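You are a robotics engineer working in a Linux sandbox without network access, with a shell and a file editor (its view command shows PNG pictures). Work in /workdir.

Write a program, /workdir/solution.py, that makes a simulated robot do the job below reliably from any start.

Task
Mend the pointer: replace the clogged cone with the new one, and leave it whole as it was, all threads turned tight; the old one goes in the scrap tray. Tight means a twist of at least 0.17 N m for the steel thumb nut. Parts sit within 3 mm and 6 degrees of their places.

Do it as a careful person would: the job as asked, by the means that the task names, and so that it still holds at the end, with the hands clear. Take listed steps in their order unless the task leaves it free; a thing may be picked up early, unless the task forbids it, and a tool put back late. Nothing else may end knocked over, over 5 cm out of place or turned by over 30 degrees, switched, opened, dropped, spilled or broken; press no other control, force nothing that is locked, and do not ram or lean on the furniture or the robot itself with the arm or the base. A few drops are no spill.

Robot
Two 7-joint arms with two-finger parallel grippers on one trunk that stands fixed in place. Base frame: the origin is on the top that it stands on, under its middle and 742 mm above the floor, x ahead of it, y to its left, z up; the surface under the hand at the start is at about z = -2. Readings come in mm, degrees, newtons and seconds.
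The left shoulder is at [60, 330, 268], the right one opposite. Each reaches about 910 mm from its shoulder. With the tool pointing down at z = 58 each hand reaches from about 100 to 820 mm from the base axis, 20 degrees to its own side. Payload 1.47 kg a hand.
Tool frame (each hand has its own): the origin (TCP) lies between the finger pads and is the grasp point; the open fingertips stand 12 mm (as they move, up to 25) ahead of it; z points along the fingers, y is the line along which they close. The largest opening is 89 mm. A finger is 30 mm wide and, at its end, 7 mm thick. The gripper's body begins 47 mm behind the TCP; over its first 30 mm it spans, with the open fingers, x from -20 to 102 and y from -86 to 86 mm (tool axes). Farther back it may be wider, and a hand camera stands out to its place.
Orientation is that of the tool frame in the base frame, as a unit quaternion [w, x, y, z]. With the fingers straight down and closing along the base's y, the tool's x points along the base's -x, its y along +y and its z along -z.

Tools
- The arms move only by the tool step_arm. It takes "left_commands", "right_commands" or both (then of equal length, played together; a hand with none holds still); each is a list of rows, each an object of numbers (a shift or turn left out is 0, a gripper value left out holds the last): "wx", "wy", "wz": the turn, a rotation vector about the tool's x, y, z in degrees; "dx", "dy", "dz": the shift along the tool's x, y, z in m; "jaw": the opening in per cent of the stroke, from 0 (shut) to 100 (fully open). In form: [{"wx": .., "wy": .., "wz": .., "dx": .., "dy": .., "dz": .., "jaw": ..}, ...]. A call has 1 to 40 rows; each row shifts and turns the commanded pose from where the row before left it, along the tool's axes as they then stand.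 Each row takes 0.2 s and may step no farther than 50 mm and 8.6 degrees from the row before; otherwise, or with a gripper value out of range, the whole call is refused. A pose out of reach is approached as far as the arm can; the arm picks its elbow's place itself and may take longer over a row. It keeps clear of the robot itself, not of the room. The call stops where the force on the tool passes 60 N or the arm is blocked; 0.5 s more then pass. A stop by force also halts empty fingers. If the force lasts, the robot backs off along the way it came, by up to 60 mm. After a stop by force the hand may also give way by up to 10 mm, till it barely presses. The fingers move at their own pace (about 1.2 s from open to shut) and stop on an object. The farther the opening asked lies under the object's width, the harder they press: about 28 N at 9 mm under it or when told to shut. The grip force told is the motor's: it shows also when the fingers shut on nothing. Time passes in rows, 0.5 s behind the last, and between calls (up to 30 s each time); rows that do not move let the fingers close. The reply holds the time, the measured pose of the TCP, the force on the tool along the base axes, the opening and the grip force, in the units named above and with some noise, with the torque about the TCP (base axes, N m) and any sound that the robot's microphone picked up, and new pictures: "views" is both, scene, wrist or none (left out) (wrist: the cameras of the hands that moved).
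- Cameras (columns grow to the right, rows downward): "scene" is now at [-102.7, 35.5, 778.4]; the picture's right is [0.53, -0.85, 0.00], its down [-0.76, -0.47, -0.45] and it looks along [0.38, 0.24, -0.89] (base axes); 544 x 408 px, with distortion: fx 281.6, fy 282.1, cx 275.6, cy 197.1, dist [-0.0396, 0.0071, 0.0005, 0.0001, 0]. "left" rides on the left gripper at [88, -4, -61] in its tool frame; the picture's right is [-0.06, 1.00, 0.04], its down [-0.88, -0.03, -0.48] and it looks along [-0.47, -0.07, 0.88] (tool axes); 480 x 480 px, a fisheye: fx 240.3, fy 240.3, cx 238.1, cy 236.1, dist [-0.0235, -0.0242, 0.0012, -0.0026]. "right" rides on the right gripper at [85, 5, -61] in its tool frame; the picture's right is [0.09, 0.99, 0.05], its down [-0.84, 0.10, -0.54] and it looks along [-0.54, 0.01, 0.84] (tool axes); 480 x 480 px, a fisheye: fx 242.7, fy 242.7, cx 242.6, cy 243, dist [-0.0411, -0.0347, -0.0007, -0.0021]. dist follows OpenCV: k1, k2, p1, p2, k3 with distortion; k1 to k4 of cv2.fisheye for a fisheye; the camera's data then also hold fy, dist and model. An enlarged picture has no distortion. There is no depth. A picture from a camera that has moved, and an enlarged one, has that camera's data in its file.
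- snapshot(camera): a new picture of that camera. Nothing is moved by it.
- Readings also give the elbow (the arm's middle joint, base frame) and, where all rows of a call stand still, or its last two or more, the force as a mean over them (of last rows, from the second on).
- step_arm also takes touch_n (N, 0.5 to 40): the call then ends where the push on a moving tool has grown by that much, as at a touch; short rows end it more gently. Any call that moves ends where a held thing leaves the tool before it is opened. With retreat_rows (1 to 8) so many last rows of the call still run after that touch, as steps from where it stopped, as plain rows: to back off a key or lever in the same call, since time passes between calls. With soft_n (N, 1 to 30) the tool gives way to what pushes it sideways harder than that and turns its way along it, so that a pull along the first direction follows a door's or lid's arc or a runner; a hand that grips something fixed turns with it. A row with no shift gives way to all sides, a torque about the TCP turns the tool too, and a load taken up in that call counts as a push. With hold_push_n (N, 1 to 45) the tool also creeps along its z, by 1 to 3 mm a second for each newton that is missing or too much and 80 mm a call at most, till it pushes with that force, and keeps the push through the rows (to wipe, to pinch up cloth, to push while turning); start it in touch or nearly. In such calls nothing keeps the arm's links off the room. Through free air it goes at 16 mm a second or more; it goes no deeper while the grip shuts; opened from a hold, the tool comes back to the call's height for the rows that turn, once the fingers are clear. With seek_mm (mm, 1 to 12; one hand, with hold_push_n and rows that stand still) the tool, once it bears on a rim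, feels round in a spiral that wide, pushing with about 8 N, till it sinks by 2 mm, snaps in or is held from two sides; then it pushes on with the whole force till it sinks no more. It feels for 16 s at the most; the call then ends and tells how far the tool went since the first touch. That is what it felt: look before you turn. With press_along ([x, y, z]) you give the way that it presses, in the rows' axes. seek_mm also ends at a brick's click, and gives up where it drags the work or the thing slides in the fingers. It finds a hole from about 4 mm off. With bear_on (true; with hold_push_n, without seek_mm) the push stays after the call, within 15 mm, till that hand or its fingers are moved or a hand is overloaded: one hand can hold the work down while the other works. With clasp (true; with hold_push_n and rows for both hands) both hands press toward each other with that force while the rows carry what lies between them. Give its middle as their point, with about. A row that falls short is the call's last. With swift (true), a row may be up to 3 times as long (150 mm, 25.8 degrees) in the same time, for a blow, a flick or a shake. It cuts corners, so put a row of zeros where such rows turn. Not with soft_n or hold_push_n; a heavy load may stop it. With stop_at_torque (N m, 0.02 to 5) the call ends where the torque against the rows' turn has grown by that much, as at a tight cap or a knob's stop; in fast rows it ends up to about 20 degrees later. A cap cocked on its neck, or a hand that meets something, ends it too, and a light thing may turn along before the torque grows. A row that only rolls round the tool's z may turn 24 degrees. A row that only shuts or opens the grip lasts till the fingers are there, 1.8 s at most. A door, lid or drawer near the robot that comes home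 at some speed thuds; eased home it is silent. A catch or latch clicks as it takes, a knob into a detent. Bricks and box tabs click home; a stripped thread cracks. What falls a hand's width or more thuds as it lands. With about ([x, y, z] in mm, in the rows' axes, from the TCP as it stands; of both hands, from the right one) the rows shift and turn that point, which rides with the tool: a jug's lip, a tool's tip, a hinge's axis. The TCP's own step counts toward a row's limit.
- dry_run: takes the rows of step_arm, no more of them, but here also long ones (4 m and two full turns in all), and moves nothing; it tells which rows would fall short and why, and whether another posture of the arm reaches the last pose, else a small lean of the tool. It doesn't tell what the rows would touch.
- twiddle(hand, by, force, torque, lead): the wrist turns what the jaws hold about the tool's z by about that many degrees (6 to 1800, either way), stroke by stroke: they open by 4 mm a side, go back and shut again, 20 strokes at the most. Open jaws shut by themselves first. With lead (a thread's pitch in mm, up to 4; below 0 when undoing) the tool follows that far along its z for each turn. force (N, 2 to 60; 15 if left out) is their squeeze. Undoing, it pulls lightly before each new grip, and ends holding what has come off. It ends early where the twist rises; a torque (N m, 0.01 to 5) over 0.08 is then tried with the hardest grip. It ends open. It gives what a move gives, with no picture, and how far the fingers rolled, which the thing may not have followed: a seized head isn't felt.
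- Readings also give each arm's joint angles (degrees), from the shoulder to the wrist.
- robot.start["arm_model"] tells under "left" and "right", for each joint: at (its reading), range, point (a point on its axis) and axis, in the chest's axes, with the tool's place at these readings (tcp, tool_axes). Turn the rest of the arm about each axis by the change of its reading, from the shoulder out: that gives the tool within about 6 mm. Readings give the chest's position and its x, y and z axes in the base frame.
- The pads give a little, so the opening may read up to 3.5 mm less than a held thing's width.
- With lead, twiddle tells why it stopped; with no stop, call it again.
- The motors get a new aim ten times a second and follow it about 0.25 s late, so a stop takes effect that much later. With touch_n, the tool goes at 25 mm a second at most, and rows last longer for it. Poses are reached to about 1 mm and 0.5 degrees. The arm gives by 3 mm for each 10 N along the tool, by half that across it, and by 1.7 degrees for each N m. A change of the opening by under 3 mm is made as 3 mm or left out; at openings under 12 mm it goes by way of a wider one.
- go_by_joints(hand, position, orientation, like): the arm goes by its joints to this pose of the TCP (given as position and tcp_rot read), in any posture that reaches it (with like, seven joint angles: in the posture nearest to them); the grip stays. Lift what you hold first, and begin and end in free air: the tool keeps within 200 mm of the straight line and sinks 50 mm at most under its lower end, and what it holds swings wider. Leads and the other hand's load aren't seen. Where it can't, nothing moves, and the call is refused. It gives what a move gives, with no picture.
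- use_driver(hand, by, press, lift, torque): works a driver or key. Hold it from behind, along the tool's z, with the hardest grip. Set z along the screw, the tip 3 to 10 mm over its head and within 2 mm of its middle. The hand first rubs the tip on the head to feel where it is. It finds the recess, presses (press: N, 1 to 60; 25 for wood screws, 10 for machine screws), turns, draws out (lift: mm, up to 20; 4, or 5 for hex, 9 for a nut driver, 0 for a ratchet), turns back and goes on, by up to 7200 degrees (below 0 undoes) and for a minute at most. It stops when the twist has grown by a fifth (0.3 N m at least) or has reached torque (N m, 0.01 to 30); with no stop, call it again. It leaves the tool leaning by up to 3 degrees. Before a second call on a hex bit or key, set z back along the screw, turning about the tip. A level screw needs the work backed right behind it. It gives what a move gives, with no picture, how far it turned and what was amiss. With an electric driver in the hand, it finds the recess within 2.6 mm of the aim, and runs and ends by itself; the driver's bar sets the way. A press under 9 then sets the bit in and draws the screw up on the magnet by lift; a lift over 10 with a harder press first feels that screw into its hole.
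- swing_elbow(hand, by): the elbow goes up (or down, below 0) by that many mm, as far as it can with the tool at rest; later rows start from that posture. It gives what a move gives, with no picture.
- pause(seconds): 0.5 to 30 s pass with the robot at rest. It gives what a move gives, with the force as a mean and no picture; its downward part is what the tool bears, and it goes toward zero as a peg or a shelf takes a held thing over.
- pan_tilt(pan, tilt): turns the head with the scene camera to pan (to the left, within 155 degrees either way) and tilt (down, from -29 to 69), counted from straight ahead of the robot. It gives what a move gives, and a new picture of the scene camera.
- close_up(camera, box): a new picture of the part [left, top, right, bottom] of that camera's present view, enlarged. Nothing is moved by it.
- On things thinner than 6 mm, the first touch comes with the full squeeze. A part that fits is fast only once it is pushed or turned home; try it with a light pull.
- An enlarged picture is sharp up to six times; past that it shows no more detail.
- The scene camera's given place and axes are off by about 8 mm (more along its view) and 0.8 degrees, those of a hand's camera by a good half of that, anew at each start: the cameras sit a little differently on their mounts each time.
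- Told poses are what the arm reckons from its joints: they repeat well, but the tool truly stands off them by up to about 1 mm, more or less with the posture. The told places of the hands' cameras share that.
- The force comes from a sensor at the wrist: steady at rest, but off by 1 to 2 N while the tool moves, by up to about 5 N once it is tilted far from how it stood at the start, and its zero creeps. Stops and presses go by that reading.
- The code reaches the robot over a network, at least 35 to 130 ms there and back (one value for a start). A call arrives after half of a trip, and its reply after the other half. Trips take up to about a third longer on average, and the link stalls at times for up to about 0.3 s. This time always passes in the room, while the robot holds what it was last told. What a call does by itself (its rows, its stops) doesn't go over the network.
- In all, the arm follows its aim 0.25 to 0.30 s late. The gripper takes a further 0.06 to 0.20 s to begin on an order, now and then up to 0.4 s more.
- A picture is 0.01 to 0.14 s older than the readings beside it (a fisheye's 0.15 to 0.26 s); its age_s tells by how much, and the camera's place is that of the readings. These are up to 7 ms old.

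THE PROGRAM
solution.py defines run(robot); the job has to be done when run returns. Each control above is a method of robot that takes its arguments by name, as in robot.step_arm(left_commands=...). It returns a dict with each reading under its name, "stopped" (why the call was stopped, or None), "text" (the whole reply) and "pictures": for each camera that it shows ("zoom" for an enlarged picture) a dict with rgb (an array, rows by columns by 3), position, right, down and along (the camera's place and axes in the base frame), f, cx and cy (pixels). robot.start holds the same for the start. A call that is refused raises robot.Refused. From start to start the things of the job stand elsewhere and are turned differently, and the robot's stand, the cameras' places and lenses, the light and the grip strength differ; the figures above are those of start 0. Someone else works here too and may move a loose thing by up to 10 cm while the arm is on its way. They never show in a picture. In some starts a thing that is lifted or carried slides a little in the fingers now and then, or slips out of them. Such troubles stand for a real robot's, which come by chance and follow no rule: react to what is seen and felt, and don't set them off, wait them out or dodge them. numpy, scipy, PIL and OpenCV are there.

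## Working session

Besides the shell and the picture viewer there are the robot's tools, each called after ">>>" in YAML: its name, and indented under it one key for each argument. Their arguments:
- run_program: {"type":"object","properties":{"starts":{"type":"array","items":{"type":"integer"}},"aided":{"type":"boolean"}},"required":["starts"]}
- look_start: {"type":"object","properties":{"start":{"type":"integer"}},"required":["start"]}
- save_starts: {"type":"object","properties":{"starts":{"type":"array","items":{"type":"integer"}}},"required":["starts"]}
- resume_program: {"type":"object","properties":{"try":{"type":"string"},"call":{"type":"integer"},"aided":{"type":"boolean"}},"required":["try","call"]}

Start 0 reads:
t: 0.0
left_position: [411.2, 491.1, 320.7]
left_tcp_rot: [-0.001, 0.001, 1.0, 0.0]
left_contact_force: [0.1, 0.0, 0.0]
left_torque: [0.0, 0.01, 0.01]
left_width: 88.8
left_grasp_force: 0.0
left_joint angles: [-46.9, -19.1, 18.8, 119.9, 6.1, 78.4, 149.6]
left_elbow: [38.9, 283.2, 561.0]
right_position: [462.1, 33.2, 266.0]
right_tcp_rot: [0.0, 0.0, 1.0, 0.0]
right_contact_force: [-0.2, 0.0, 0.1]
right_torque: [-0.01, -0.03, 0.01]
right_width: 88.8
right_grasp_force: 0.0
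right_joint angles: [36.8, 12.7, 5.9, 94.9, -1.4, 72.4, -136.9]
right_elbow: [149.0, -256.0, 542.0]
chest position: [0.2, 0.1, 268.2]
chest axes: [[1.0, 0.0, 0.0], [0.0, 1.0, 0.0], [0.0, 0.0, 1.0]]
head pan, tilt: [31.8, 63.4]
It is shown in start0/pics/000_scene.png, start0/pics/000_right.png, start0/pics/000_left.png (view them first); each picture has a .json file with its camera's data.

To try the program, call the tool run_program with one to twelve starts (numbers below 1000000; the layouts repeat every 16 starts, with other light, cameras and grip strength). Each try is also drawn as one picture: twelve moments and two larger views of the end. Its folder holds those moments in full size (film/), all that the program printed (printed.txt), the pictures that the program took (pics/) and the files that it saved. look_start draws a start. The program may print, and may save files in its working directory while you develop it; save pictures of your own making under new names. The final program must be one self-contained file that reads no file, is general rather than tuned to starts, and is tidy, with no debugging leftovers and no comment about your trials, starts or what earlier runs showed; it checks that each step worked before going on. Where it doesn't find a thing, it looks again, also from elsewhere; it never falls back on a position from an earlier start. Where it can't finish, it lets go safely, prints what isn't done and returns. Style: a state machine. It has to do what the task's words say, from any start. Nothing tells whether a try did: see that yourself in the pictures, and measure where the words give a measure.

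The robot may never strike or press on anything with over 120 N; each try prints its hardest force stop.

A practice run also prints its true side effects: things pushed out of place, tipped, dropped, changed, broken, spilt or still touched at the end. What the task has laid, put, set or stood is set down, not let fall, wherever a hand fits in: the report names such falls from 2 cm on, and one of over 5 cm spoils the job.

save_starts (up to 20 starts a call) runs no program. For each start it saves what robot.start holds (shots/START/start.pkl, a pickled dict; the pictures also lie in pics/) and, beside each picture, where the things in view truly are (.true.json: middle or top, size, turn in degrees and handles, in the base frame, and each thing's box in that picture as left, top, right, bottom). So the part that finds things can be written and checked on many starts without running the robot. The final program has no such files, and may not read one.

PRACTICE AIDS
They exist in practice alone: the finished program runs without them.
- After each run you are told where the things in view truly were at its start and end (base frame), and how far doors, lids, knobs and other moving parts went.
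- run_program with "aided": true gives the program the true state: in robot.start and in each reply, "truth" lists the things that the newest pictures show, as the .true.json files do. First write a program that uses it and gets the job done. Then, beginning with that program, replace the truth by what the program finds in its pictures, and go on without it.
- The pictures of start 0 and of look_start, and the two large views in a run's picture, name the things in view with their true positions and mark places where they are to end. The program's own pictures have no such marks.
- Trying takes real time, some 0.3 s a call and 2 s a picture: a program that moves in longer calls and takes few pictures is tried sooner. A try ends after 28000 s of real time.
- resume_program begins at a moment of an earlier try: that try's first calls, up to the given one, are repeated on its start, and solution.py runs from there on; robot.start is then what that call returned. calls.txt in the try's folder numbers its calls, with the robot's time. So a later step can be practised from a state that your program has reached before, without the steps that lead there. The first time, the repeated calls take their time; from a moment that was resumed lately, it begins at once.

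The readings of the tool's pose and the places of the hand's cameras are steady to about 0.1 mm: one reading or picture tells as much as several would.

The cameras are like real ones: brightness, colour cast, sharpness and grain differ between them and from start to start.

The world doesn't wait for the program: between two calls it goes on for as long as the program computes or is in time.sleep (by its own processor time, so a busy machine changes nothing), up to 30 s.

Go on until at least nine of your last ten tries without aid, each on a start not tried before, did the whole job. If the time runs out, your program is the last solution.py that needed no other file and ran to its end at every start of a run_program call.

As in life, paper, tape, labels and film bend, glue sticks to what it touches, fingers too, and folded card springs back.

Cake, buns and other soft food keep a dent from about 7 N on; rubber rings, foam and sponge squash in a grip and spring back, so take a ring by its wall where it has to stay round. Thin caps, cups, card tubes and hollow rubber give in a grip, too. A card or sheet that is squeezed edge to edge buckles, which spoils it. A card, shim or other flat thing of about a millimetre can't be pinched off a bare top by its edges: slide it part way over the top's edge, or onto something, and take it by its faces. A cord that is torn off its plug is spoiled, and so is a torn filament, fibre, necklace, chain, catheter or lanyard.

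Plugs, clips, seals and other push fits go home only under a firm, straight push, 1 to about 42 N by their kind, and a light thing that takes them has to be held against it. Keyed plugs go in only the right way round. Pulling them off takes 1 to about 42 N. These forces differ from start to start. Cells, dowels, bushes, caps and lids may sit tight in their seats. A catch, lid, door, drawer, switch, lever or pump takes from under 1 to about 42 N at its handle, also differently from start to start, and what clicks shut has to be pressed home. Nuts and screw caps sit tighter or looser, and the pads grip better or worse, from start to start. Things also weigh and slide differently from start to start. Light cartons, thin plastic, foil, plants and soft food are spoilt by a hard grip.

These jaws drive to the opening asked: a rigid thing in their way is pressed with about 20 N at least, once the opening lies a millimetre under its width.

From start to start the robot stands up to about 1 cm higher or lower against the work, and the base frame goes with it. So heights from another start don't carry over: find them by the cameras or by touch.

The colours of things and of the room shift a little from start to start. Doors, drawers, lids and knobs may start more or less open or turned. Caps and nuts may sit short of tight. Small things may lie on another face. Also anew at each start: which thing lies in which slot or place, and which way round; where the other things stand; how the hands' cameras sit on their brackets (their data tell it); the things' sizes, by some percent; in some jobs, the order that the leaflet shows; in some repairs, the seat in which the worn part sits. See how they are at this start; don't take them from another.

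```bash
cd /workdir; ls -laR . | head -60; cat start0/pics/*.json
```

```text
.:
total 16
drwxr-xr-x  4 agent agent 4096 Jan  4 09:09 .
drwxr-xr-x 22 root  root  4096 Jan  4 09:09 ..
drwxr-xr-x  2 agent agent 4096 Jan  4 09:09 pics
drwxr-xr-x  3 agent agent 4096 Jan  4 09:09 start0

./pics:
total 8
drwxr-xr-x 2 agent agent 4096 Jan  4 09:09 .
drwxr-xr-x 4 agent agent 4096 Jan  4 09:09 ..

./start0:
total 12
drwxr-xr-x 3 agent agent 4096 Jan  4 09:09 .
drwxr-xr-x 4 agent agent 4096 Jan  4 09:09 ..
drwxr-xr-x 2 agent agent 4096 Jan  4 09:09 pics

./start0/pics:
total 932
drwxr-xr-x 2 agent agent   4096 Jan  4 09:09 .
drwxr-xr-x 3 agent agent   4096 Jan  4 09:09 ..
-rw-r--r-- 1 agent agent    273 Jan  1  1970 000_left.json
-rw-r--r-- 1 agent agent 277088 Jan  1  1970 000_left.png
-rw-r--r-- 1 agent agent    272 Jan  1  1970 000_right.json
-rw-r--r-- 1 agent agent 334672 Jan  1  1970 000_right.png
-rw-r--r-- 1 agent agent    273 Jan  1  1970 000_scene.json
-rw-r--r-- 1 agent agent 316558 Jan  1  1970 000_scene.png
{"position": [323.0, 487.5, 382.1], "right": [0.0565, 0.9974, -0.0435], "down": [0.88, -0.0292, 0.4741], "along": [0.4716, -0.0651, -0.8794], "f": 240.3, "cx": 238.1, "cy": 236.1, "fy": 240.3, "dist": [-0.0235, -0.0242, 0.0012, -0.0026], "model": "fisheye", "age_s": 0.159}{"position": [377.7, 37.3, 326.2], "right": [-0.0911, 0.9945, -0.0506], "down": [0.8371, 0.104, 0.5371], "along": [0.5395, 0.0065, -0.842], "f": 242.7, "cx": 242.6, "cy": 243.0, "fy": 242.7, "dist": [-0.0411, -0.0347, -0.0007, -0.0021], "model": "fisheye", "age_s": 0.206}{"position": [-102.7, 35.5, 778.4], "right": [0.5266, -0.8501, 0.0], "down": [-0.7599, -0.4707, -0.4484], "along": [0.3812, 0.2361, -0.8938], "f": 281.6, "cx": 275.6, "cy": 197.1, "fy": 282.1, "dist": [-0.0396, 0.0071, 0.0005, 0.0001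, 0], "model": "radial", "age_s": 0.095}
```

View /workdir/start0/pics/000_scene.png

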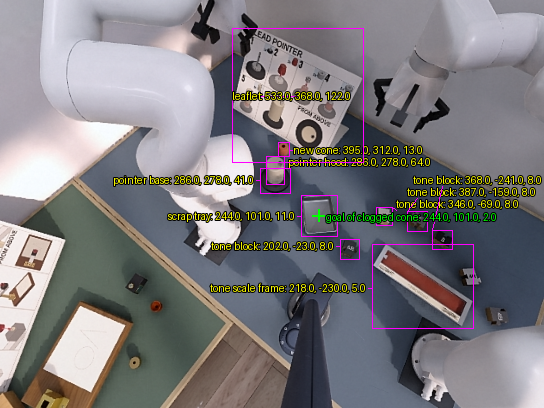

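View /workdir/start0/pics/000_right.png

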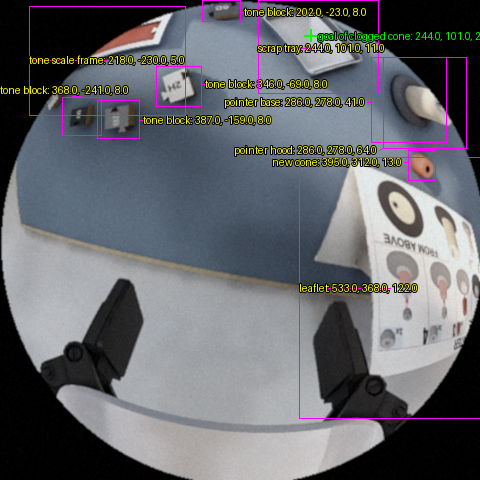

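View /workdir/start0/pics/000_left.png

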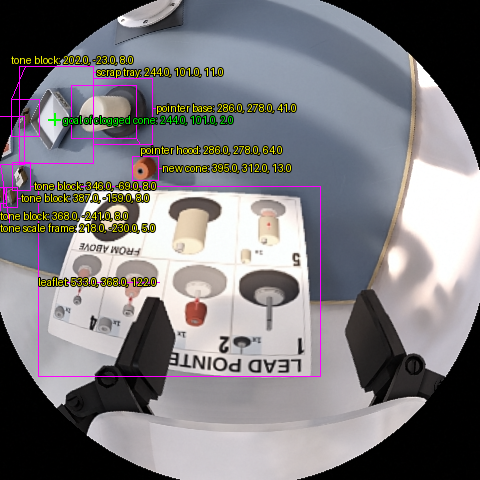

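>>> save_starts:
  starts: [0,1,2,3,4,5,6,7,8,9,10,11,12,13,14,15]

```text
shots/0: start.pkl, pics/000_scene.true.json, pics/000_right.true.json, pics/000_left.true.json
shots/1: start.pkl, pics/000_scene.true.json, pics/000_right.true.json, pics/000_left.true.json
shots/2: start.pkl, pics/000_scene.true.json, pics/000_right.true.json, pics/000_left.true.json
shots/3: start.pkl, pics/000_scene.true.json, pics/000_right.true.json, pics/000_left.true.json
shots/4: start.pkl, pics/000_scene.true.json, pics/000_right.true.json, pics/000_left.true.json
shots/5: start.pkl, pics/000_scene.true.json, pics/000_right.true.json, pics/000_left.true.json
shots/6: start.pkl, pics/000_scene.true.json, pics/000_right.true.json, pics/000_left.true.json
shots/7: start.pkl, pics/000_scene.true.json, pics/000_right.true.json, pics/000_left.true.json
shots/8: start.pkl, pics/000_scene.true.json, pics/000_right.true.json, pics/000_left.true.json
shots/9: start.pkl, pics/000_scene.true.json, pics/000_right.true.json, pics/000_left.true.json
shots/10: start.pkl, pics/000_scene.true.json, pics/000_right.true.json, pics/000_left.true.json
shots/11: start.pkl, pics/000_scene.true.json, pics/000_right.true.json, pics/000_left.true.json
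shots/12: start.pkl, pics/000_scene.true.json, pics/000_right.true.json, pics/000_left.true.json
shots/13: start.pkl, pics/000_scene.true.json, pics/000_right.true.json, pics/000_left.true.json
shots/14: start.pkl, pics/000_scene.true.json, pics/000_right.true.json, pics/000_left.true.json
shots/15: start.pkl, pics/000_scene.true.json, pics/000_right.true.json, pics/000_left.true.json
```

```bash
cd /workdir; ls -R shots | head -40; cat shots/0/pics/*scene*.true.json; nproc; free -g; python3 -c "import cv2, scipy, numpy; print(cv2.__version__, scipy.__version__, numpy.__version__)"; pip list 2>/dev/null
```

```text
shots:
0
1
10
11
12
13
14
15
2
3
4
5
6
7
8
9

shots/0:
pics
start.pkl

shots/0/pics:
000_left.json
000_left.png
000_left.true.json
000_right.json
000_right.png
000_right.true.json
000_scene.json
000_scene.png
000_scene.true.json

shots/1:
pics
start.pkl

shots/1/pics:
000_left.json
000_left.png
{"time_s": 0.0, "things": [{"name": "new cone", "centre": [395.0, 312.0, 13.0], "size": [36.0, 36.0, 31.0], "yaw": -89.0, "tilt": 0, "foot_top_z": [-2.0, 29.0], "box": [278, 142, 289, 156]}, {"name": "pointer hood", "centre": [286.0, 278.0, 64.0], "size": [54.0, 54.0, 90.0], "yaw": -79.0, "tilt": 0, "foot_top_z": [19.0, 109.0], "box": [266, 156, 284, 184]}, {"name": "scrap tray", "top": [244.0, 101.0, 2.0], "size": [109.0, 85.0], "yaw": -144.0}, {"name": "leaflet", "centre": [533.0, 368.0, 122.0], "size": [392.0, 180.0, 247.0], "yaw": -96.0, "tilt": 0, "foot_top_z": [-2.0, 245.0], "box": [232, 28, 363, 162]}, {"name": "tone block", "centre": [346.0, -69.0, 8.0], "size": [40.0, 42.0, 20.0], "yaw": -69.0, "tilt": 0, "foot_top_z": [-2.0, 18.0], "box": [376, 207, 392, 225]}, {"name": "tone block", "centre": [387.0, -159.0, 8.0], "size": [40.0, 42.0, 20.0], "yaw": 0.0, "tilt":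 0, "foot_top_z": [-2.0, 18.0], "box": [407, 211, 427, 231]}, {"name": "scrap tray", "centre": [244.0, 101.0, 11.0], "size": [117.0, 92.0, 27.0], "yaw": -144.0, "tilt": 0, "foot_top_z": [-2.0, 25.0], "box": [301, 195, 337, 236]}, {"name": "tone block", "centre": [202.0, -23.0, 8.0], "size": [40.0, 42.0, 20.0], "yaw": -79.0, "tilt": 0, "foot_top_z": [-2.0, 18.0], "box": [340, 239, 359, 259]}, {"name": "tone block", "centre": [368.0, -241.0, 8.0], "size": [33.0, 42.0, 20.0], "yaw": 175.0, "tilt": 0, "foot_top_z": [-2.0, 18.0], "box": [432, 230, 452, 249]}, {"name": "pointer base", "centre": [286.0, 278.0, 41.0], "size": [96.0, 96.0, 87.0], "yaw": -79.0, "tilt": 0, "foot_top_z": [-2.0, 85.0], "box": [260, 168, 290, 193]}, {"name": "tone scale frame", "centre": [218.0, -230.0, 5.0], "size": [259.0, 76.0, 14.0], "yaw": -96.0, "tilt": 0, "foot_top_z": [-2.0, 12.0], "box": [372, 244, 473, 328]}]}2
               total        used        free      shared  buff/cache   available
Mem:               3           0           3           0           0           3
Swap:              0           0           0
4.12.0 1.16.1 2.3.5
```

```bash
cd /workdir; cat > /tmp/a.py <<'E'
import json,pickle,numpy as np,cv2
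for s in range(16):
    d=pickle.load(open(f'shots/{s}/start.pkl','rb'))
    if s==0:
        for k,v in d.items():
            if k!='pictures': print(k,':',v)
        for k,v in d['pictures'].items(): print(k,{a:b for a,b in v.items() if a!='rgb'})
    th={}
    for c in ['scene','left','right']:
        for t in json.load(open(f'shots/{s}/pics/000_{c}.true.json'))['things']:
            if 'centre' in t: th[(t['name'],tuple(t['centre']))]=t
    print('==',s,d['left_position'],d['right_position'],d.get('head pan, tilt'))
    for k,t in sorted(th.items()):
        print('   ',t['name'],t['centre'],t['size'],t['yaw'],t['tilt'],t['foot_top_z'])
ims=[cv2.imread(f'shots/{s}/pics/000_scene.png') for s in range(16)]
cv2.imwrite('/tmp/m0.png',np.vstack([np.hstack(ims[i*3:i*3+3]) for i in range(3)]))
cv2.imwrite('/tmp/m1.png',np.vstack([np.hstack((ims+ims)[9+i*3:9+i*3+3]) for i in range(3)]))
E
python3 /tmp/a.py
```

```text
stopped : None
text : t: 0.0
left_position: [411.2, 491.1, 320.7]
left_tcp_rot: [-0.001, 0.001, 1.0, 0.0]
left_contact_force: [0.1, 0.0, 0.0]
left_torque: [0.0, 0.01, 0.01]
left_width: 88.8
left_grasp_force: 0.0
left_joint angles: [-46.9, -19.1, 18.8, 119.9, 6.1, 78.4, 149.6]
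left_elbow: [38.9, 283.2, 561.0]
right_position: [462.1, 33.2, 266.0]
right_tcp_rot: [0.0, 0.0, 1.0, 0.0]
right_contact_force: [-0.2, 0.0, 0.1]
right_torque: [-0.01, -0.03, 0.01]
right_width: 88.8
right_grasp_force: 0.0
right_joint angles: [36.8, 12.7, 5.9, 94.9, -1.4, 72.4, -136.9]
right_elbow: [149.0, -256.0, 542.0]
chest position: [0.2, 0.1, 268.2]
chest axes: [[1.0, 0.0, 0.0], [0.0, 1.0, 0.0], [0.0, 0.0, 1.0]]
head pan, tilt: [31.8, 63.4]
t : 0.0
left_position : [411.2, 491.1, 320.7]
left_tcp_rot : [-0.001, 0.001, 1.0, 0.0]
left_contact_force : [0.1, 0.0, 0.0]
left_torque : [0.0, 0.01, 0.01]
left_width : 88.8
left_grasp_force : 0.0
left_joint angles : [-46.9, -19.1, 18.8, 119.9, 6.1, 78.4, 149.6]
left_elbow : [38.9, 283.2, 561.0]
right_position : [462.1, 33.2, 266.0]
right_tcp_rot : [0.0, 0.0, 1.0, 0.0]
right_contact_force : [-0.2, 0.0, 0.1]
right_torque : [-0.01, -0.03, 0.01]
right_width : 88.8
right_grasp_force : 0.0
right_joint angles : [36.8, 12.7, 5.9, 94.9, -1.4, 72.4, -136.9]
right_elbow : [149.0, -256.0, 542.0]
chest position : [0.2, 0.1, 268.2]
chest axes : [[1.0, 0.0, 0.0], [0.0, 1.0, 0.0], [0.0, 0.0, 1.0]]
head pan, tilt : [31.8, 63.4]
arm_model : {'left': {'at': [-46.91, -19.11, 18.77, 119.86, 6.14, 78.45, 149.58], 'range': [[-175.0, 175.0], [-116.0, 118.0], [-175.0, 175.0], [-3.0, 181.0], [-175.0, 175.0], [-95.0, 178.0], [-175.0, 175.0]], 'point': [[60.0, 330.0, 0.0], [60.0, 330.0, 0.0], [-5.5, 259.9, 276.9], [38.9, 282.7, 293.2], [346.0, 452.9, 299.6], [346.0, 452.9, 299.6], [411.4, 491.3, 202.5]], 'axis': [[0.0, 0.0, -1.0], [-0.7303, 0.6831, 0.0], [0.2237, 0.2391, -0.9449], [-0.4838, 0.8688, 0.1053], [-0.8452, -0.495, 0.2016], [-0.5053, 0.8629, 0.0005], [0.0015, 0.0003, 1.0]], 'slides': [False, False, False, False, False, False, False], 'tcp': [411.2,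 491.2, 52.7], 'tool_axes': [[-1.0, 0.0012, 0.0015], [0.0012, 1.0, -0.0003], [-0.0015, -0.0003, -1.0]]}, 'right': {'at': [36.85, 12.75, 5.92, 94.87, -1.38, 72.44, -136.91], 'range': [[-175.0, 175.0], [-116.0, 118.0], [-175.0, 175.0], [-3.0, 181.0], [-175.0, 175.0], [-95.0, 178.0], [-175.0, 175.0]], 'point': [[60.0, -330.0, 0.0], [60.0, -330.0, 0.0], [111.7, -291.2, 285.8], [149.2, -256.4, 274.3], [406.2, -18.9, 244.9], [406.2, -18.9, 244.9], [461.8, 33.0, 147.9]], 'axis': [[0.0, 0.0, 1.0], [-0.5997, 0.8002, 0.0], [0.1766, 0.1323, 0.9754], [-0.6771, 0.7356, 0.0228], [0.6969, 0.6507, -0.3015], [-0.6826, 0.7308, -0.0002], [0.0003, 0.0, -1.0]], 'slides': [False, False, False, False, False, False, False], 'tcp': [461.9, 33.0, -1.9], 'tool_axes': [[-1.0, 0.0008, -0.0003], [0.0008, 1.0, 0.0], [0.0003, 0.0, -1.0]]}}
scene {'position': array([-102.7,   35.5,  778.4]), 'right': array([ 0.5266, -0.8501,  0.    ]), 'down': array([-0.7599, -0.4707, -0.4484]), 'along': array([ 0.3812,  0.2361, -0.8938]), 'f': 281.6, 'cx': 275.6, 'cy': 197.1, 'fy': 282.1, 'dist': array([-0.0396,  0.0071,  0.0005,  0.0001,  0.    ]), 'model': 'radial', 'age_s': 0.095}
right {'position': array([377.7,  37.3, 326.2]), 'right': array([-0.0911,  0.9945, -0.0506]), 'down': array([0.8371, 0.104 , 0.5371]), 'along': array([ 0.5395,  0.0065, -0.842 ]), 'f': 242.7, 'cx': 242.6, 'cy': 243.0, 'fy': 242.7, 'dist': array([-0.0411, -0.0347, -0.0007, -0.0021]), 'model': 'fisheye', 'age_s': 0.206}
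left {'position': array([323. , 487.5, 382.1]), 'right': array([ 0.0565,  0.9974, -0.0435]), 'down': array([ 0.88  , -0.0292,  0.4741]), 'along': array([ 0.4716, -0.0651, -0.8794]), 'f': 240.3, 'cx': 238.1, 'cy': 236.1, 'fy': 240.3, 'dist': array([-0.0235, -0.0242,  0.0012, -0.0026]), 'model': 'fisheye', 'age_s': 0.159}
== 0 [411.2, 491.1, 320.7] [462.1, 33.2, 266.0] [31.8, 63.4]
    leaflet [533.0, 368.0, 122.0] [392.0, 180.0, 247.0] -96.0 0 [-2.0, 245.0]
    new cone [395.0, 312.0, 13.0] [36.0, 36.0, 31.0] -89.0 0 [-2.0, 29.0]
    pointer base [286.0, 278.0, 41.0] [96.0, 96.0, 87.0] -79.0 0 [-2.0, 85.0]
    pointer hood [286.0, 278.0, 64.0] [54.0, 54.0, 90.0] -79.0 0 [19.0, 109.0]
    scrap tray [244.0, 101.0, 11.0] [117.0, 92.0, 27.0] -144.0 0 [-2.0, 25.0]
    tone block [202.0, -23.0, 8.0] [40.0, 42.0, 20.0] -79.0 0 [-2.0, 18.0]
    tone block [346.0, -69.0, 8.0] [40.0, 42.0, 20.0] -69.0 0 [-2.0, 18.0]
    tone block [368.0, -241.0, 8.0] [33.0, 42.0, 20.0] 175.0 0 [-2.0, 18.0]
    tone block [387.0, -159.0, 8.0] [40.0, 42.0, 20.0] 0.0 0 [-2.0, 18.0]
    tone scale frame [218.0, -230.0, 5.0] [259.0, 76.0, 14.0] -96.0 0 [-2.0, 12.0]
== 1 [68.0, 730.3, 321.5] [454.8, 83.9, 251.9] [31.2, 59.6]
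    leaflet [463.0, 480.0, 138.0] [441.0, 202.0, 279.0] -83.0 0 [-2.0, 277.0]
    new cone [247.0, 512.0, 13.0] [36.0, 36.0, 30.0] -169.0 0 [-2.0, 29.0]
    pointer base [228.0, 343.0, 41.0] [95.0, 95.0, 87.0] -87.0 0 [-2.0, 85.0]
    pointer hood [228.0, 343.0, 64.0] [53.0, 53.0, 90.0] -87.0 0 [19.0, 109.0]
    scrap tray [299.0, 207.0, 12.0] [118.0, 95.0, 27.0] -95.0 0 [-2.0, 26.0]
    tone block [279.0, 76.0, 9.0] [42.0, 45.0, 21.0] -58.0 0 [-2.0, 19.0]
    tone block [377.0, 73.0, 9.0] [42.0, 45.0, 21.0] -131.0 0 [-2.0, 19.0]
    tone block [465.0, 32.0, 9.0] [42.0, 45.0, 21.0] 47.0 0 [-2.0, 19.0]
    tone block [474.0, -228.0, 9.0] [42.0, 45.0, 21.0] -77.0 0 [-2.0, 19.0]
    tone block [485.0, -100.0, 9.0] [34.0, 45.0, 21.0] 165.0 0 [-2.0, 19.0]
    tone scale frame [334.0, -120.0, 5.0] [272.0, 79.0, 15.0] -77.0 0 [-2.0, 13.0]
== 2 [334.4, 412.4, 346.2] [461.8, 30.2, 279.4] [18.7, 55.7]
    leaflet [642.0, 166.0, 122.0] [415.0, 190.0, 262.0] -107.0 0 [-9.0, 253.0]
    new cone [439.0, 402.0, 7.0] [37.0, 37.0, 32.0] 175.0 0 [-9.0, 22.0]
    pointer base [367.0, 259.0, 36.0] [99.0, 99.0, 90.0] -117.0 0 [-9.0, 81.0]
    pointer hood [367.0, 259.0, 59.0] [55.0, 55.0, 93.0] -117.0 0 [13.0, 105.0]
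    scrap tray [406.0, 104.0, 4.0] [117.0, 93.0, 26.0] -117.0 0 [-9.0, 17.0]
    tone block [294.0, -17.0, 2.0] [45.0, 47.0, 23.0] -58.0 0 [-9.0, 13.0]
    tone block [337.0, -286.0, 2.0] [36.0, 47.0, 23.0] 149.0 0 [-9.0, 13.0]
    tone block [417.0, -28.0, 2.0] [45.0, 47.0, 23.0] -99.0 0 [-9.0, 13.0]
    tone block [457.0, -148.0, 2.0] [45.0, 47.0, 23.0] -50.0 0 [-9.0, 13.0]
    tone scale frame [252.0, -238.0, -1.0] [288.0, 84.0, 15.0] -103.0 0 [-9.0, 6.0]
== 3 [431.4, 473.5, 245.7] [493.8, 2.5, 340.5] [22.2, 62.4]
    leaflet [506.0, 164.0, 118.0] [400.0, 183.0, 253.0] -98.0 0 [-8.0, 245.0]
    new cone [345.0, 342.0, 8.0] [38.0, 38.0, 32.0] -133.0 0 [-8.0, 24.0]
    pointer base [307.0, 186.0, 38.0] [100.0, 100.0, 91.0] -104.0 0 [-8.0, 83.0]
    pointer hood [307.0, 186.0, 61.0] [56.0, 56.0, 94.0] -104.0 0 [14.0, 108.0]
    scrap tray [270.0, 43.0, 5.0] [113.0, 95.0, 27.0] -80.0 0 [-8.0, 19.0]
    tone block [248.0, -76.0, 4.0] [46.0, 49.0, 23.0] -100.0 0 [-8.0, 15.0]
    tone block [374.0, -83.0, 4.0] [46.0, 49.0, 23.0] -167.0 0 [-8.0, 15.0]
    tone block [423.0, -192.0, 4.0] [46.0, 49.0, 23.0] -7.0 0 [-8.0, 15.0]
== 4 [420.4, 483.8, 260.8] [384.0, 77.3, 337.8] [25.4, 56.8]
    leaflet [575.0, 301.0, 136.0] [448.0, 206.0, 283.0] -99.0 0 [-6.0, 277.0]
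    new cone [298.0, 454.0, 9.0] [35.0, 35.0, 30.0] -47.0 0 [-6.0, 24.0]
    pointer base [344.0, 375.0, 36.0] [93.0, 93.0, 85.0] -87.0 0 [-6.0, 79.0]
    pointer hood [344.0, 375.0, 58.0] [52.0, 52.0, 87.0] -87.0 0 [15.0, 102.0]
    scrap tray [350.0, 169.0, 8.0] [118.0, 94.0, 27.0] -97.0 0 [-6.0, 21.0]
    tone block [261.0, 67.0, 5.0] [42.0, 44.0, 21.0] -94.0 0 [-6.0, 15.0]
    tone block [362.0, 34.0, 5.0] [42.0, 44.0, 21.0] -98.0 0 [-6.0, 15.0]
    tone block [381.0, -87.0, 5.0] [42.0, 44.0, 21.0] 20.0 0 [-6.0, 15.0]
    tone block [390.0, -198.0, 5.0] [34.0, 44.0, 21.0] -148.0 0 [-6.0, 15.0]
    tone scale frame [237.0, -138.0, 1.0] [271.0, 79.0, 14.0] -113.0 0 [-6.0, 9.0]
== 5 [68.1, 730.5, 300.1] [463.0, 0.7, 320.6] [50.8, 66.2]
    new cone [152.0, 466.0, 8.0] [36.0, 36.0, 30.0] -145.0 0 [-7.0, 23.0]
    pointer hood [187.0, 349.0, 58.0] [52.0, 52.0, 88.0] -76.0 0 [14.0, 102.0]
    scrap tray [243.0, 185.0, 7.0] [115.0, 99.0, 28.0] -58.0 0 [-7.0, 21.0]
    tone block [238.0, 36.0, 5.0] [46.0, 48.0, 23.0] -87.0 0 [-7.0, 16.0]
    tone block [358.0, 45.0, 5.0] [46.0, 48.0, 23.0] -141.0 0 [-7.0, 16.0]
    tone block [402.0, -82.0, 5.0] [37.0, 48.0, 23.0] -148.0 0 [-7.0, 16.0]
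    tone block [468.0, -18.0, 5.0] [46.0, 48.0, 23.0] 4.0 0 [-7.0, 16.0]
    tone block [480.0, -183.0, 5.0] [46.0, 48.0, 23.0] -82.0 0 [-7.0, 16.0]
    tone scale frame [304.0, -151.0, 1.0] [293.0, 86.0, 16.0] -75.0 0 [-7.0, 9.0]
== 6 [443.0, 463.8, 264.6] [390.4, 31.2, 290.1] [29.7, 56.6]
    leaflet [544.0, 355.0, 127.0] [425.0, 195.0, 268.0] -88.0 0 [-7.0, 261.0]
    new cone [252.0, 558.0, 8.0] [35.0, 35.0, 30.0] 171.0 0 [-7.0, 23.0]
    pointer base [357.0, 412.0, 35.0] [93.0, 93.0, 85.0] -88.0 0 [-7.0, 78.0]
    pointer hood [357.0, 412.0, 57.0] [52.0, 52.0, 87.0] -88.0 0 [13.0, 101.0]
    scrap tray [344.0, 241.0, 7.0] [115.0, 98.0, 28.0] -95.0 0 [-7.0, 21.0]
    tone block [297.0, 114.0, 4.0] [44.0, 46.0, 22.0] -52.0 0 [-7.0, 15.0]
    tone block [375.0, 118.0, 4.0] [44.0, 46.0, 22.0] -105.0 0 [-7.0, 15.0]
    tone block [419.0, 0.0, 4.0] [44.0, 46.0, 22.0] 19.0 0 [-7.0, 15.0]
    tone block [452.0, -276.0, 4.0] [44.0, 46.0, 22.0] -101.0 0 [-7.0, 15.0]
    tone block [492.0, -58.0, 4.0] [35.0, 46.0, 22.0] -143.0 0 [-7.0, 15.0]
    tone block [494.0, -171.0, 4.0] [44.0, 46.0, 22.0] -72.0 0 [-7.0, 15.0]
    tone scale frame [324.0, -80.0, 0.0] [280.0, 82.0, 15.0] -90.0 0 [-7.0, 8.0]
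== 7 [453.2, 468.3, 267.9] [462.7, 4.8, 349.1] [35.1, 68.8]
    leaflet [569.0, 85.0, 136.0] [449.0, 206.0, 284.0] -94.0 0 [-6.0, 278.0]
    new cone [168.0, 189.0, 10.0] [38.0, 38.0, 32.0] -133.0 0 [-6.0, 26.0]
    pointer base [304.0, 74.0, 39.0] [99.0, 99.0, 90.0] -103.0 0 [-6.0, 84.0]
    pointer hood [304.0, 74.0, 62.0] [55.0, 55.0, 93.0] -103.0 0 [16.0, 109.0]
    scrap tray [324.0, 287.0, 7.0] [112.0, 97.0, 26.0] 82.0 0 [-6.0, 20.0]
    tone block [244.0, -134.0, 6.0] [45.0, 48.0, 23.0] -38.0 0 [-6.0, 17.0]
    tone block [337.0, -134.0, 6.0] [45.0, 48.0, 23.0] -112.0 0 [-6.0, 17.0]
    tone block [400.0, -256.0, 6.0] [45.0, 48.0, 23.0] 33.0 0 [-6.0, 17.0]
== 8 [386.8, 254.1, 343.9] [456.1, -78.9, 267.2] [10.0, 67.2]
    leaflet [504.0, -16.0, 131.0] [441.0, 202.0, 278.0] -93.0 0 [-8.0, 270.0]
    new cone [165.0, 199.0, 7.0] [35.0, 35.0, 30.0] -40.0 0 [-8.0, 22.0]
    pointer base [260.0, 38.0, 34.0] [93.0, 93.0, 84.0] -106.0 0 [-8.0, 77.0]
    pointer hood [260.0, 38.0, 56.0] [52.0, 52.0, 87.0] -106.0 0 [13.0, 100.0]
    scrap tray [214.0, -116.0, 6.0] [119.0, 97.0, 28.0] -118.0 0 [-8.0, 20.0]
    tone block [218.0, -241.0, 3.0] [42.0, 44.0, 21.0] -122.0 0 [-8.0, 13.0]
    tone block [292.0, -208.0, 3.0] [42.0, 44.0, 21.0] -81.0 0 [-8.0, 13.0]
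    tone block [393.0, -336.0, 3.0] [42.0, 44.0, 21.0] 21.0 0 [-8.0, 13.0]
== 9 [361.9, 529.9, 312.9] [462.9, 5.0, 336.9] [58.7, 63.8]
    leaflet [527.0, 439.0, 133.0] [444.0, 204.0, 280.0] -96.0 0 [-7.0, 274.0]
    new cone [244.0, 569.0, 8.0] [36.0, 36.0, 30.0] 102.0 0 [-7.0, 23.0]
    pointer base [305.0, 377.0, 36.0] [94.0, 94.0, 86.0] -72.0 0 [-7.0, 79.0]
    pointer hood [305.0, 377.0, 58.0] [53.0, 53.0, 89.0] -72.0 0 [14.0, 103.0]
    scrap tray [301.0, 241.0, 7.0] [111.0, 92.0, 27.0] -105.0 0 [-7.0, 20.0]
    tone block [291.0, 110.0, 5.0] [46.0, 48.0, 23.0] -51.0 0 [-7.0, 16.0]
    tone block [386.0, 112.0, 5.0] [46.0, 48.0, 23.0] -68.0 0 [-7.0, 16.0]
    tone block [444.0, -34.0, 5.0] [46.0, 48.0, 23.0] 9.0 0 [-7.0, 16.0]
    tone block [482.0, -222.0, 5.0] [46.0, 48.0, 23.0] -24.0 0 [-7.0, 16.0]
    tone block [486.0, -101.0, 5.0] [37.0, 48.0, 23.0] -153.0 0 [-7.0, 16.0]
    tone scale frame [323.0, -114.0, 1.0] [293.0, 86.0, 16.0] -86.0 0 [-7.0, 9.0]
== 10 [68.7, 730.5, 317.8] [388.7, 45.6, 291.1] [37.6, 59.3]
    leaflet [528.0, 337.0, 124.0] [402.0, 184.0, 254.0] -85.0 0 [-3.0, 251.0]
    new cone [196.0, 532.0, 12.0] [37.0, 37.0, 31.0] 161.0 0 [-3.0, 28.0]
    pointer hood [250.0, 393.0, 63.0] [54.0, 54.0, 91.0] -77.0 0 [18.0, 109.0]
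    scrap tray [282.0, 211.0, 10.0] [119.0, 97.0, 27.0] -93.0 0 [-3.0, 24.0]
    tone block [259.0, 102.0, 7.0] [43.0, 45.0, 22.0] -110.0 0 [-3.0, 18.0]
    tone block [366.0, -74.0, 7.0] [35.0, 45.0, 22.0] -170.0 0 [-3.0, 18.0]
    tone block [373.0, -233.0, 7.0] [43.0, 45.0, 22.0] -110.0 0 [-3.0, 18.0]
    tone block [380.0, 93.0, 7.0] [43.0, 45.0, 22.0] -113.0 0 [-3.0, 18.0]
    tone block [405.0, -302.0, 7.0] [43.0, 45.0, 22.0] -94.0 0 [-3.0, 18.0]
    tone block [447.0, -29.0, 7.0] [43.0, 45.0, 22.0] -27.0 0 [-3.0, 18.0]
    tone scale frame [278.0, -134.0, 4.0] [276.0, 81.0, 15.0] -89.0 0 [-3.0, 11.0]
== 11 [421.1, 482.2, 290.9] [462.4, 10.4, 325.5] [44.2, 68.8]
    leaflet [415.0, 282.0, 134.0] [436.0, 200.0, 276.0] -96.0 0 [-4.0, 272.0]
    new cone [21.0, 185.0, 12.0] [36.0, 36.0, 31.0] 45.0 0 [-4.0, 27.0]
    pointer hood [188.0, 185.0, 62.0] [54.0, 54.0, 90.0] -76.0 0 [17.0, 107.0]
    scrap tray [212.0, 45.0, 10.0] [111.0, 97.0, 27.0] -103.0 0 [-4.0, 23.0]
    tone block [201.0, -92.0, 8.0] [45.0, 47.0, 23.0] -134.0 0 [-4.0, 19.0]
    tone block [313.0, -82.0, 8.0] [45.0, 47.0, 23.0] -66.0 0 [-4.0, 19.0]
    tone block [382.0, -193.0, 8.0] [45.0, 47.0, 23.0] -28.0 0 [-4.0, 19.0]
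== 12 [68.3, 730.2, 256.6] [389.7, 40.4, 291.0] [57.3, 56.6]
    leaflet [531.0, 375.0, 128.0] [428.0, 196.0, 270.0] -85.0 0 [-7.0, 263.0]
    new cone [156.0, 497.0, 8.0] [37.0, 37.0, 31.0] -17.0 0 [-7.0, 24.0]
    pointer base [281.0, 449.0, 37.0] [97.0, 97.0, 88.0] -64.0 0 [-7.0, 81.0]
    pointer hood [281.0, 449.0, 60.0] [54.0, 54.0, 91.0] -64.0 0 [14.0, 105.0]
    prism head [-234.0, 515.0, 9.0] [43.0, 30.0, 33.0] 144.0 0 [-7.0, 25.0]
    scrap tray [292.0, 314.0, 6.0] [120.0, 95.0, 26.0] -100.0 0 [-7.0, 19.0]
    tone block [269.0, 200.0, 3.0] [41.0, 43.0, 20.0] -90.0 0 [-7.0, 13.0]
    tone block [325.0, -297.0, 3.0] [41.0, 43.0, 20.0] 7.0 0 [-7.0, 13.0]
    tone block [381.0, 147.0, 3.0] [41.0, 43.0, 20.0] -85.0 0 [-7.0, 13.0]
    tone block [416.0, -5.0, 3.0] [33.0, 43.0, 20.0] -134.0 0 [-7.0, 13.0]
    tone block [419.0, -279.0, 3.0] [41.0, 43.0, 20.0] -46.0 0 [-7.0, 13.0]
    tone block [482.0, -123.0, 3.0] [41.0, 43.0, 20.0] -78.0 0 [-7.0, 13.0]
    tone block [495.0, 84.0, 3.0] [41.0, 43.0, 20.0] 46.0 0 [-7.0, 13.0]
    tone scale frame [327.0, -26.0, 0.0] [261.0, 76.0, 14.0] -81.0 0 [-7.0, 7.0]
== 13 [410.5, 491.4, 269.1] [457.2, 71.0, 241.7] [43.5, 51.2]
    leaflet [575.0, 415.0, 120.0] [393.0, 180.0, 248.0] -88.0 0 [-4.0, 244.0]
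    new cone [184.0, 437.0, 12.0] [38.0, 38.0, 32.0] 109.0 0 [-4.0, 28.0]
    pointer base [302.0, 324.0, 41.0] [100.0, 100.0, 91.0] -101.0 0 [-4.0, 87.0]
    pointer hood [302.0, 324.0, 65.0] [56.0, 56.0, 94.0] -101.0 0 [18.0, 112.0]
    scrap tray [273.0, 182.0, 9.0] [115.0, 100.0, 26.0] -91.0 0 [-4.0, 22.0]
    tone block [282.0, 39.0, 7.0] [43.0, 45.0, 22.0] -78.0 0 [-4.0, 17.0]
    tone block [385.0, -65.0, 7.0] [43.0, 45.0, 22.0] -9.0 0 [-4.0, 17.0]
    tone block [389.0, 57.0, 7.0] [43.0, 45.0, 22.0] -152.0 0 [-4.0, 17.0]
    tone block [430.0, -134.0, 7.0] [35.0, 45.0, 22.0] -173.0 0 [-4.0, 17.0]
    tone scale frame [269.0, -157.0, 3.0] [276.0, 81.0, 15.0] -103.0 0 [-4.0, 11.0]
== 14 [364.2, 378.7, 348.3] [388.6, 49.3, 340.5] [29.4, 55.0]
    leaflet [616.0, 186.0, 133.0] [444.0, 204.0, 281.0] -96.0 0 [-8.0, 273.0]
    new cone [303.0, 492.0, 8.0] [38.0, 38.0, 32.0] -164.0 0 [-8.0, 24.0]
    pointer base [411.0, 354.0, 38.0] [100.0, 100.0, 91.0] -97.0 0 [-8.0, 83.0]
    pointer hood [411.0, 354.0, 61.0] [56.0, 56.0, 94.0] -97.0 0 [14.0, 108.0]
    scrap tray [405.0, 180.0, 5.0] [118.0, 95.0, 26.0] -86.0 0 [-8.0, 19.0]
    tone block [309.0, 70.0, 4.0] [47.0, 50.0, 24.0] -72.0 0 [-8.0, 16.0]
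    tone block [430.0, -168.0, 4.0] [38.0, 50.0, 24.0] -174.0 0 [-8.0, 16.0]
    tone block [436.0, 12.0, 4.0] [47.0, 50.0, 24.0] -98.0 0 [-8.0, 16.0]
    tone block [451.0, -78.0, 4.0] [47.0, 50.0, 24.0] 4.0 0 [-8.0, 16.0]
    tone scale frame [301.0, -139.0, 0.0] [303.0, 88.0, 16.0] -100.0 0 [-8.0, 9.0]
== 15 [302.1, 466.6, 294.6] [456.5, 77.2, 265.8] [24.7, 58.0]
    leaflet [523.0, 423.0, 118.0] [397.0, 182.0, 251.0] -92.0 0 [-8.0, 243.0]
    new cone [217.0, 421.0, 8.0] [37.0, 37.0, 31.0] -83.0 0 [-8.0, 24.0]
    pointer base [326.0, 312.0, 37.0] [98.0, 98.0, 89.0] -102.0 0 [-8.0, 82.0]
    pointer hood [326.0, 312.0, 60.0] [55.0, 55.0, 92.0] -102.0 0 [14.0, 106.0]
    scrap tray [360.0, 158.0, 6.0] [114.0, 96.0, 28.0] -114.0 0 [-8.0, 20.0]
    tone block [291.0, 19.0, 3.0] [41.0, 43.0, 21.0] -112.0 0 [-8.0, 13.0]
    tone block [428.0, -31.0, 3.0] [41.0, 43.0, 21.0] 6.0 0 [-8.0, 13.0]
    tone block [429.0, 52.0, 3.0] [41.0, 43.0, 21.0] -116.0 0 [-8.0, 13.0]
    tone block [441.0, -243.0, 3.0] [41.0, 43.0, 21.0] -107.0 0 [-8.0, 13.0]
    tone block [479.0, -147.0, 3.0] [33.0, 43.0, 21.0] -130.0 0 [-8.0, 13.0]
    tone scale frame [345.0, -174.0, -1.0] [264.0, 77.0, 14.0] -90.0 0 [-8.0, 7.0]
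```

View /tmp/m0.png

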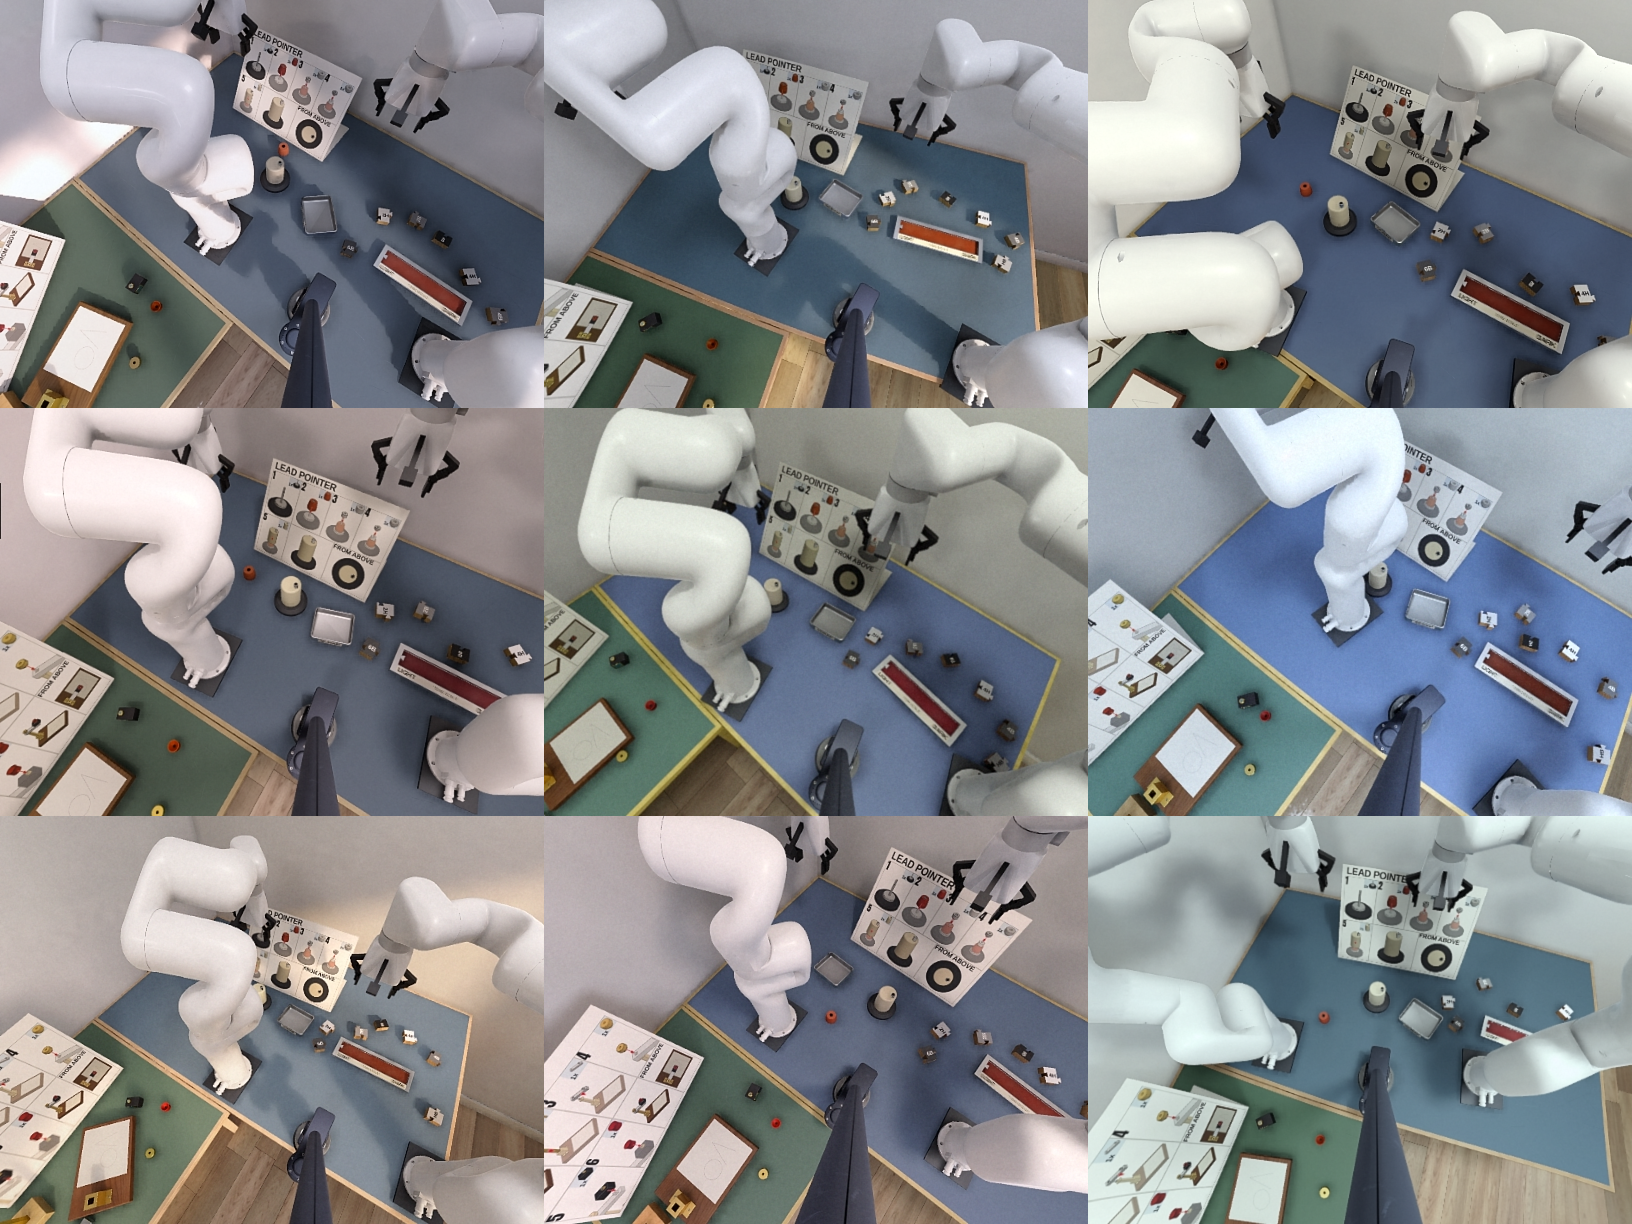

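```bash
cd /workdir; cat > solution.py <<'E'
def run(robot):
    r=robot.close_up(camera='scene',box=[228,24,366,162]); print(r['text'])
    print({k:v for k,v in r['pictures']['zoom'].items() if k!='rgb'}, r['pictures']['zoom']['rgb'].shape)
    r=robot.close_up(camera='left',box=[40,170,320,390]); print(r['text'])
    print({k:v for k,v in r['pictures']['zoom'].items() if k!='rgb'}, r['pictures']['zoom']['rgb'].shape)
    r=robot.close_up(camera='left',box=[150,250,320,370])
    r=robot.close_up(camera='left',box=[45,245,165,350])
    r=robot.close_up(camera='left',box=[150,185,320,275])
    r=robot.close_up(camera='left',box=[70,75,170,195])
    r=robot.close_up(camera='right',box=[350,160,480,360])
E
```

```text
(no output)
```

>>> run_program:
  starts: [0]
  aided: true

```text
start 0: the program ran to its end; ended at 1 s after 7 calls; force stops 0; side effects: none; picture: runs/002_start0/film.png
truly, at the start (base frame, mm): new cone middle [395.0, 312.0, 13.0], turned -89.0 degrees; pointer hood middle [286.0, 278.0, 64.0], turned -79.0 degrees; scrap tray top [244.0, 101.0, 2.0], turned -144.0 degrees; leaflet middle [533.0, 368.0, 122.0], turned -96.0 degrees; tone block middle [346.0, -69.0, 8.0], turned -69.0 degrees; tone block middle [387.0, -159.0, 8.0], turned 0.0 degrees; scrap tray middle [244.0, 101.0, 11.0], turned -144.0 degrees; tone block middle [202.0, -23.0, 8.0], turned -79.0 degrees; tone block middle [368.0, -241.0, 8.0], turned 175.0 degrees; pointer base middle [286.0, 278.0, 41.0], turned -79.0 degrees; tone scale frame middle [218.0, -230.0, 5.0], turned -96.0 degrees
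truly, at the end (base frame, mm): new cone middle [395.0, 312.0, 13.0], turned -89.0 degrees; pointer hood middle [286.0, 278.0, 64.0], turned -79.0 degrees; scrap tray top [244.0, 101.0, 2.0], turned -144.0 degrees; leaflet middle [533.0, 368.0, 122.0], turned -96.0 degrees; tone block middle [346.0, -69.0, 8.0], turned -69.0 degrees; tone block middle [387.0, -159.0, 8.0], turned 0.0 degrees; scrap tray middle [244.0, 101.0, 11.0], turned -144.0 degrees; tone block middle [202.0, -23.0, 8.0], turned -79.0 degrees; tone block middle [368.0, -241.0, 8.0], turned 175.0 degrees; pointer base middle [286.0, 278.0, 41.0], turned -79.0 degrees; tone scale frame middle [218.0, -230.0, 5.0], turned -96.0 degrees
2.90 times; it has an f, cx and cy of its own
{'position': array([-102.7,   35.5,  778.4]), 'right': array([ 0.5266, -0.8501,  0.    ]), 'down': array([-0.7599, -0.4707, -0.4484]), 'along': array([ 0.3812,  0.2361, -0.8938]), 'f': 817.8, 'cx': 208.4, 'cy': 511.3, 'age_s': 0.109} (410, 544, 3)
0.78 times; it has an f, cx and cy of its own
{'position': array([322.9, 487.5, 382.1]), 'right': array([ 0.0563,  0.9974, -0.0436]), 'down': array([ 0.88 , -0.029,  0.474]), 'along': array([ 0.4716, -0.0651, -0.8794]), 'f': 186.5, 'cx': 399.7, 'cy': 80.0, 'age_s': 0.183} (480, 480, 3)
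```

```bash
cd /workdir; ls -R runs/002_start0; cat runs/002_start0/calls.txt; cat > /workdir/mont.py <<'E'
import sys,cv2,numpy as np
def mont(files,out,cols=3,h=None):
    ims=[cv2.imread(f) if isinstance(f,str) else f for f in files]
    if h: ims=[cv2.resize(i,(int(i.shape[1]*h/i.shape[0]),h),interpolation=cv2.INTER_AREA if i.shape[0]>h else cv2.INTER_CUBIC) for i in ims]
    H=max(i.shape[0] for i in ims);W=max(i.shape[1] for i in ims)
    rows=(len(ims)+cols-1)//cols
    M=np.zeros((rows*H,cols*W,3),np.uint8)
    for k,i in enumerate(ims):
        i=i.copy()
        if isinstance(files[k],str): cv2.putText(i,'/'.join([files[k].split('/')[-3][:18] if files[k].count('/')>1 else '',files[k].split('/')[-1][:-4]]),(3,14),0,0.45,(0,255,255),1)
        M[k//cols*H:k//cols*H+i.shape[0],k%cols*W:k%cols*W+i.shape[1]]=i
    cv2.imwrite(out,M)
if __name__=='__main__':
    mont(sys.argv[4:],sys.argv[1],int(sys.argv[2]),int(sys.argv[3]) or None)
E
python3 mont.py /tmp/m.png 3 0 runs/002_start0/pics/*zoom*.png
```

```text
runs/002_start0:
calls.txt
film
film.png
pics
printed.txt
solution.py

runs/002_start0/film:
00_0s.png
01_0s.png
02_0s.png
03_0s.png
04_0s.png
05_0s.png
06_1s.png
07_1s.png
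08_1s.png
09_1s.png
10_1s.png
11_1s.png

runs/002_start0/pics:
000_left.json
000_left.png
000_right.json
000_right.png
000_scene.json
000_scene.png
001_zoom.json
001_zoom.png
002_zoom.json
002_zoom.png
003_zoom.json
003_zoom.png
004_zoom.json
004_zoom.png
005_zoom.json
005_zoom.png
006_zoom.json
006_zoom.png
007_zoom.json
007_zoom.png
1 0.1 s close_up
2 0.2 s close_up
3 0.3 s close_up
4 0.5 s close_up
5 0.6 s close_up
6 0.7 s close_up
7 0.8 s close_up
```

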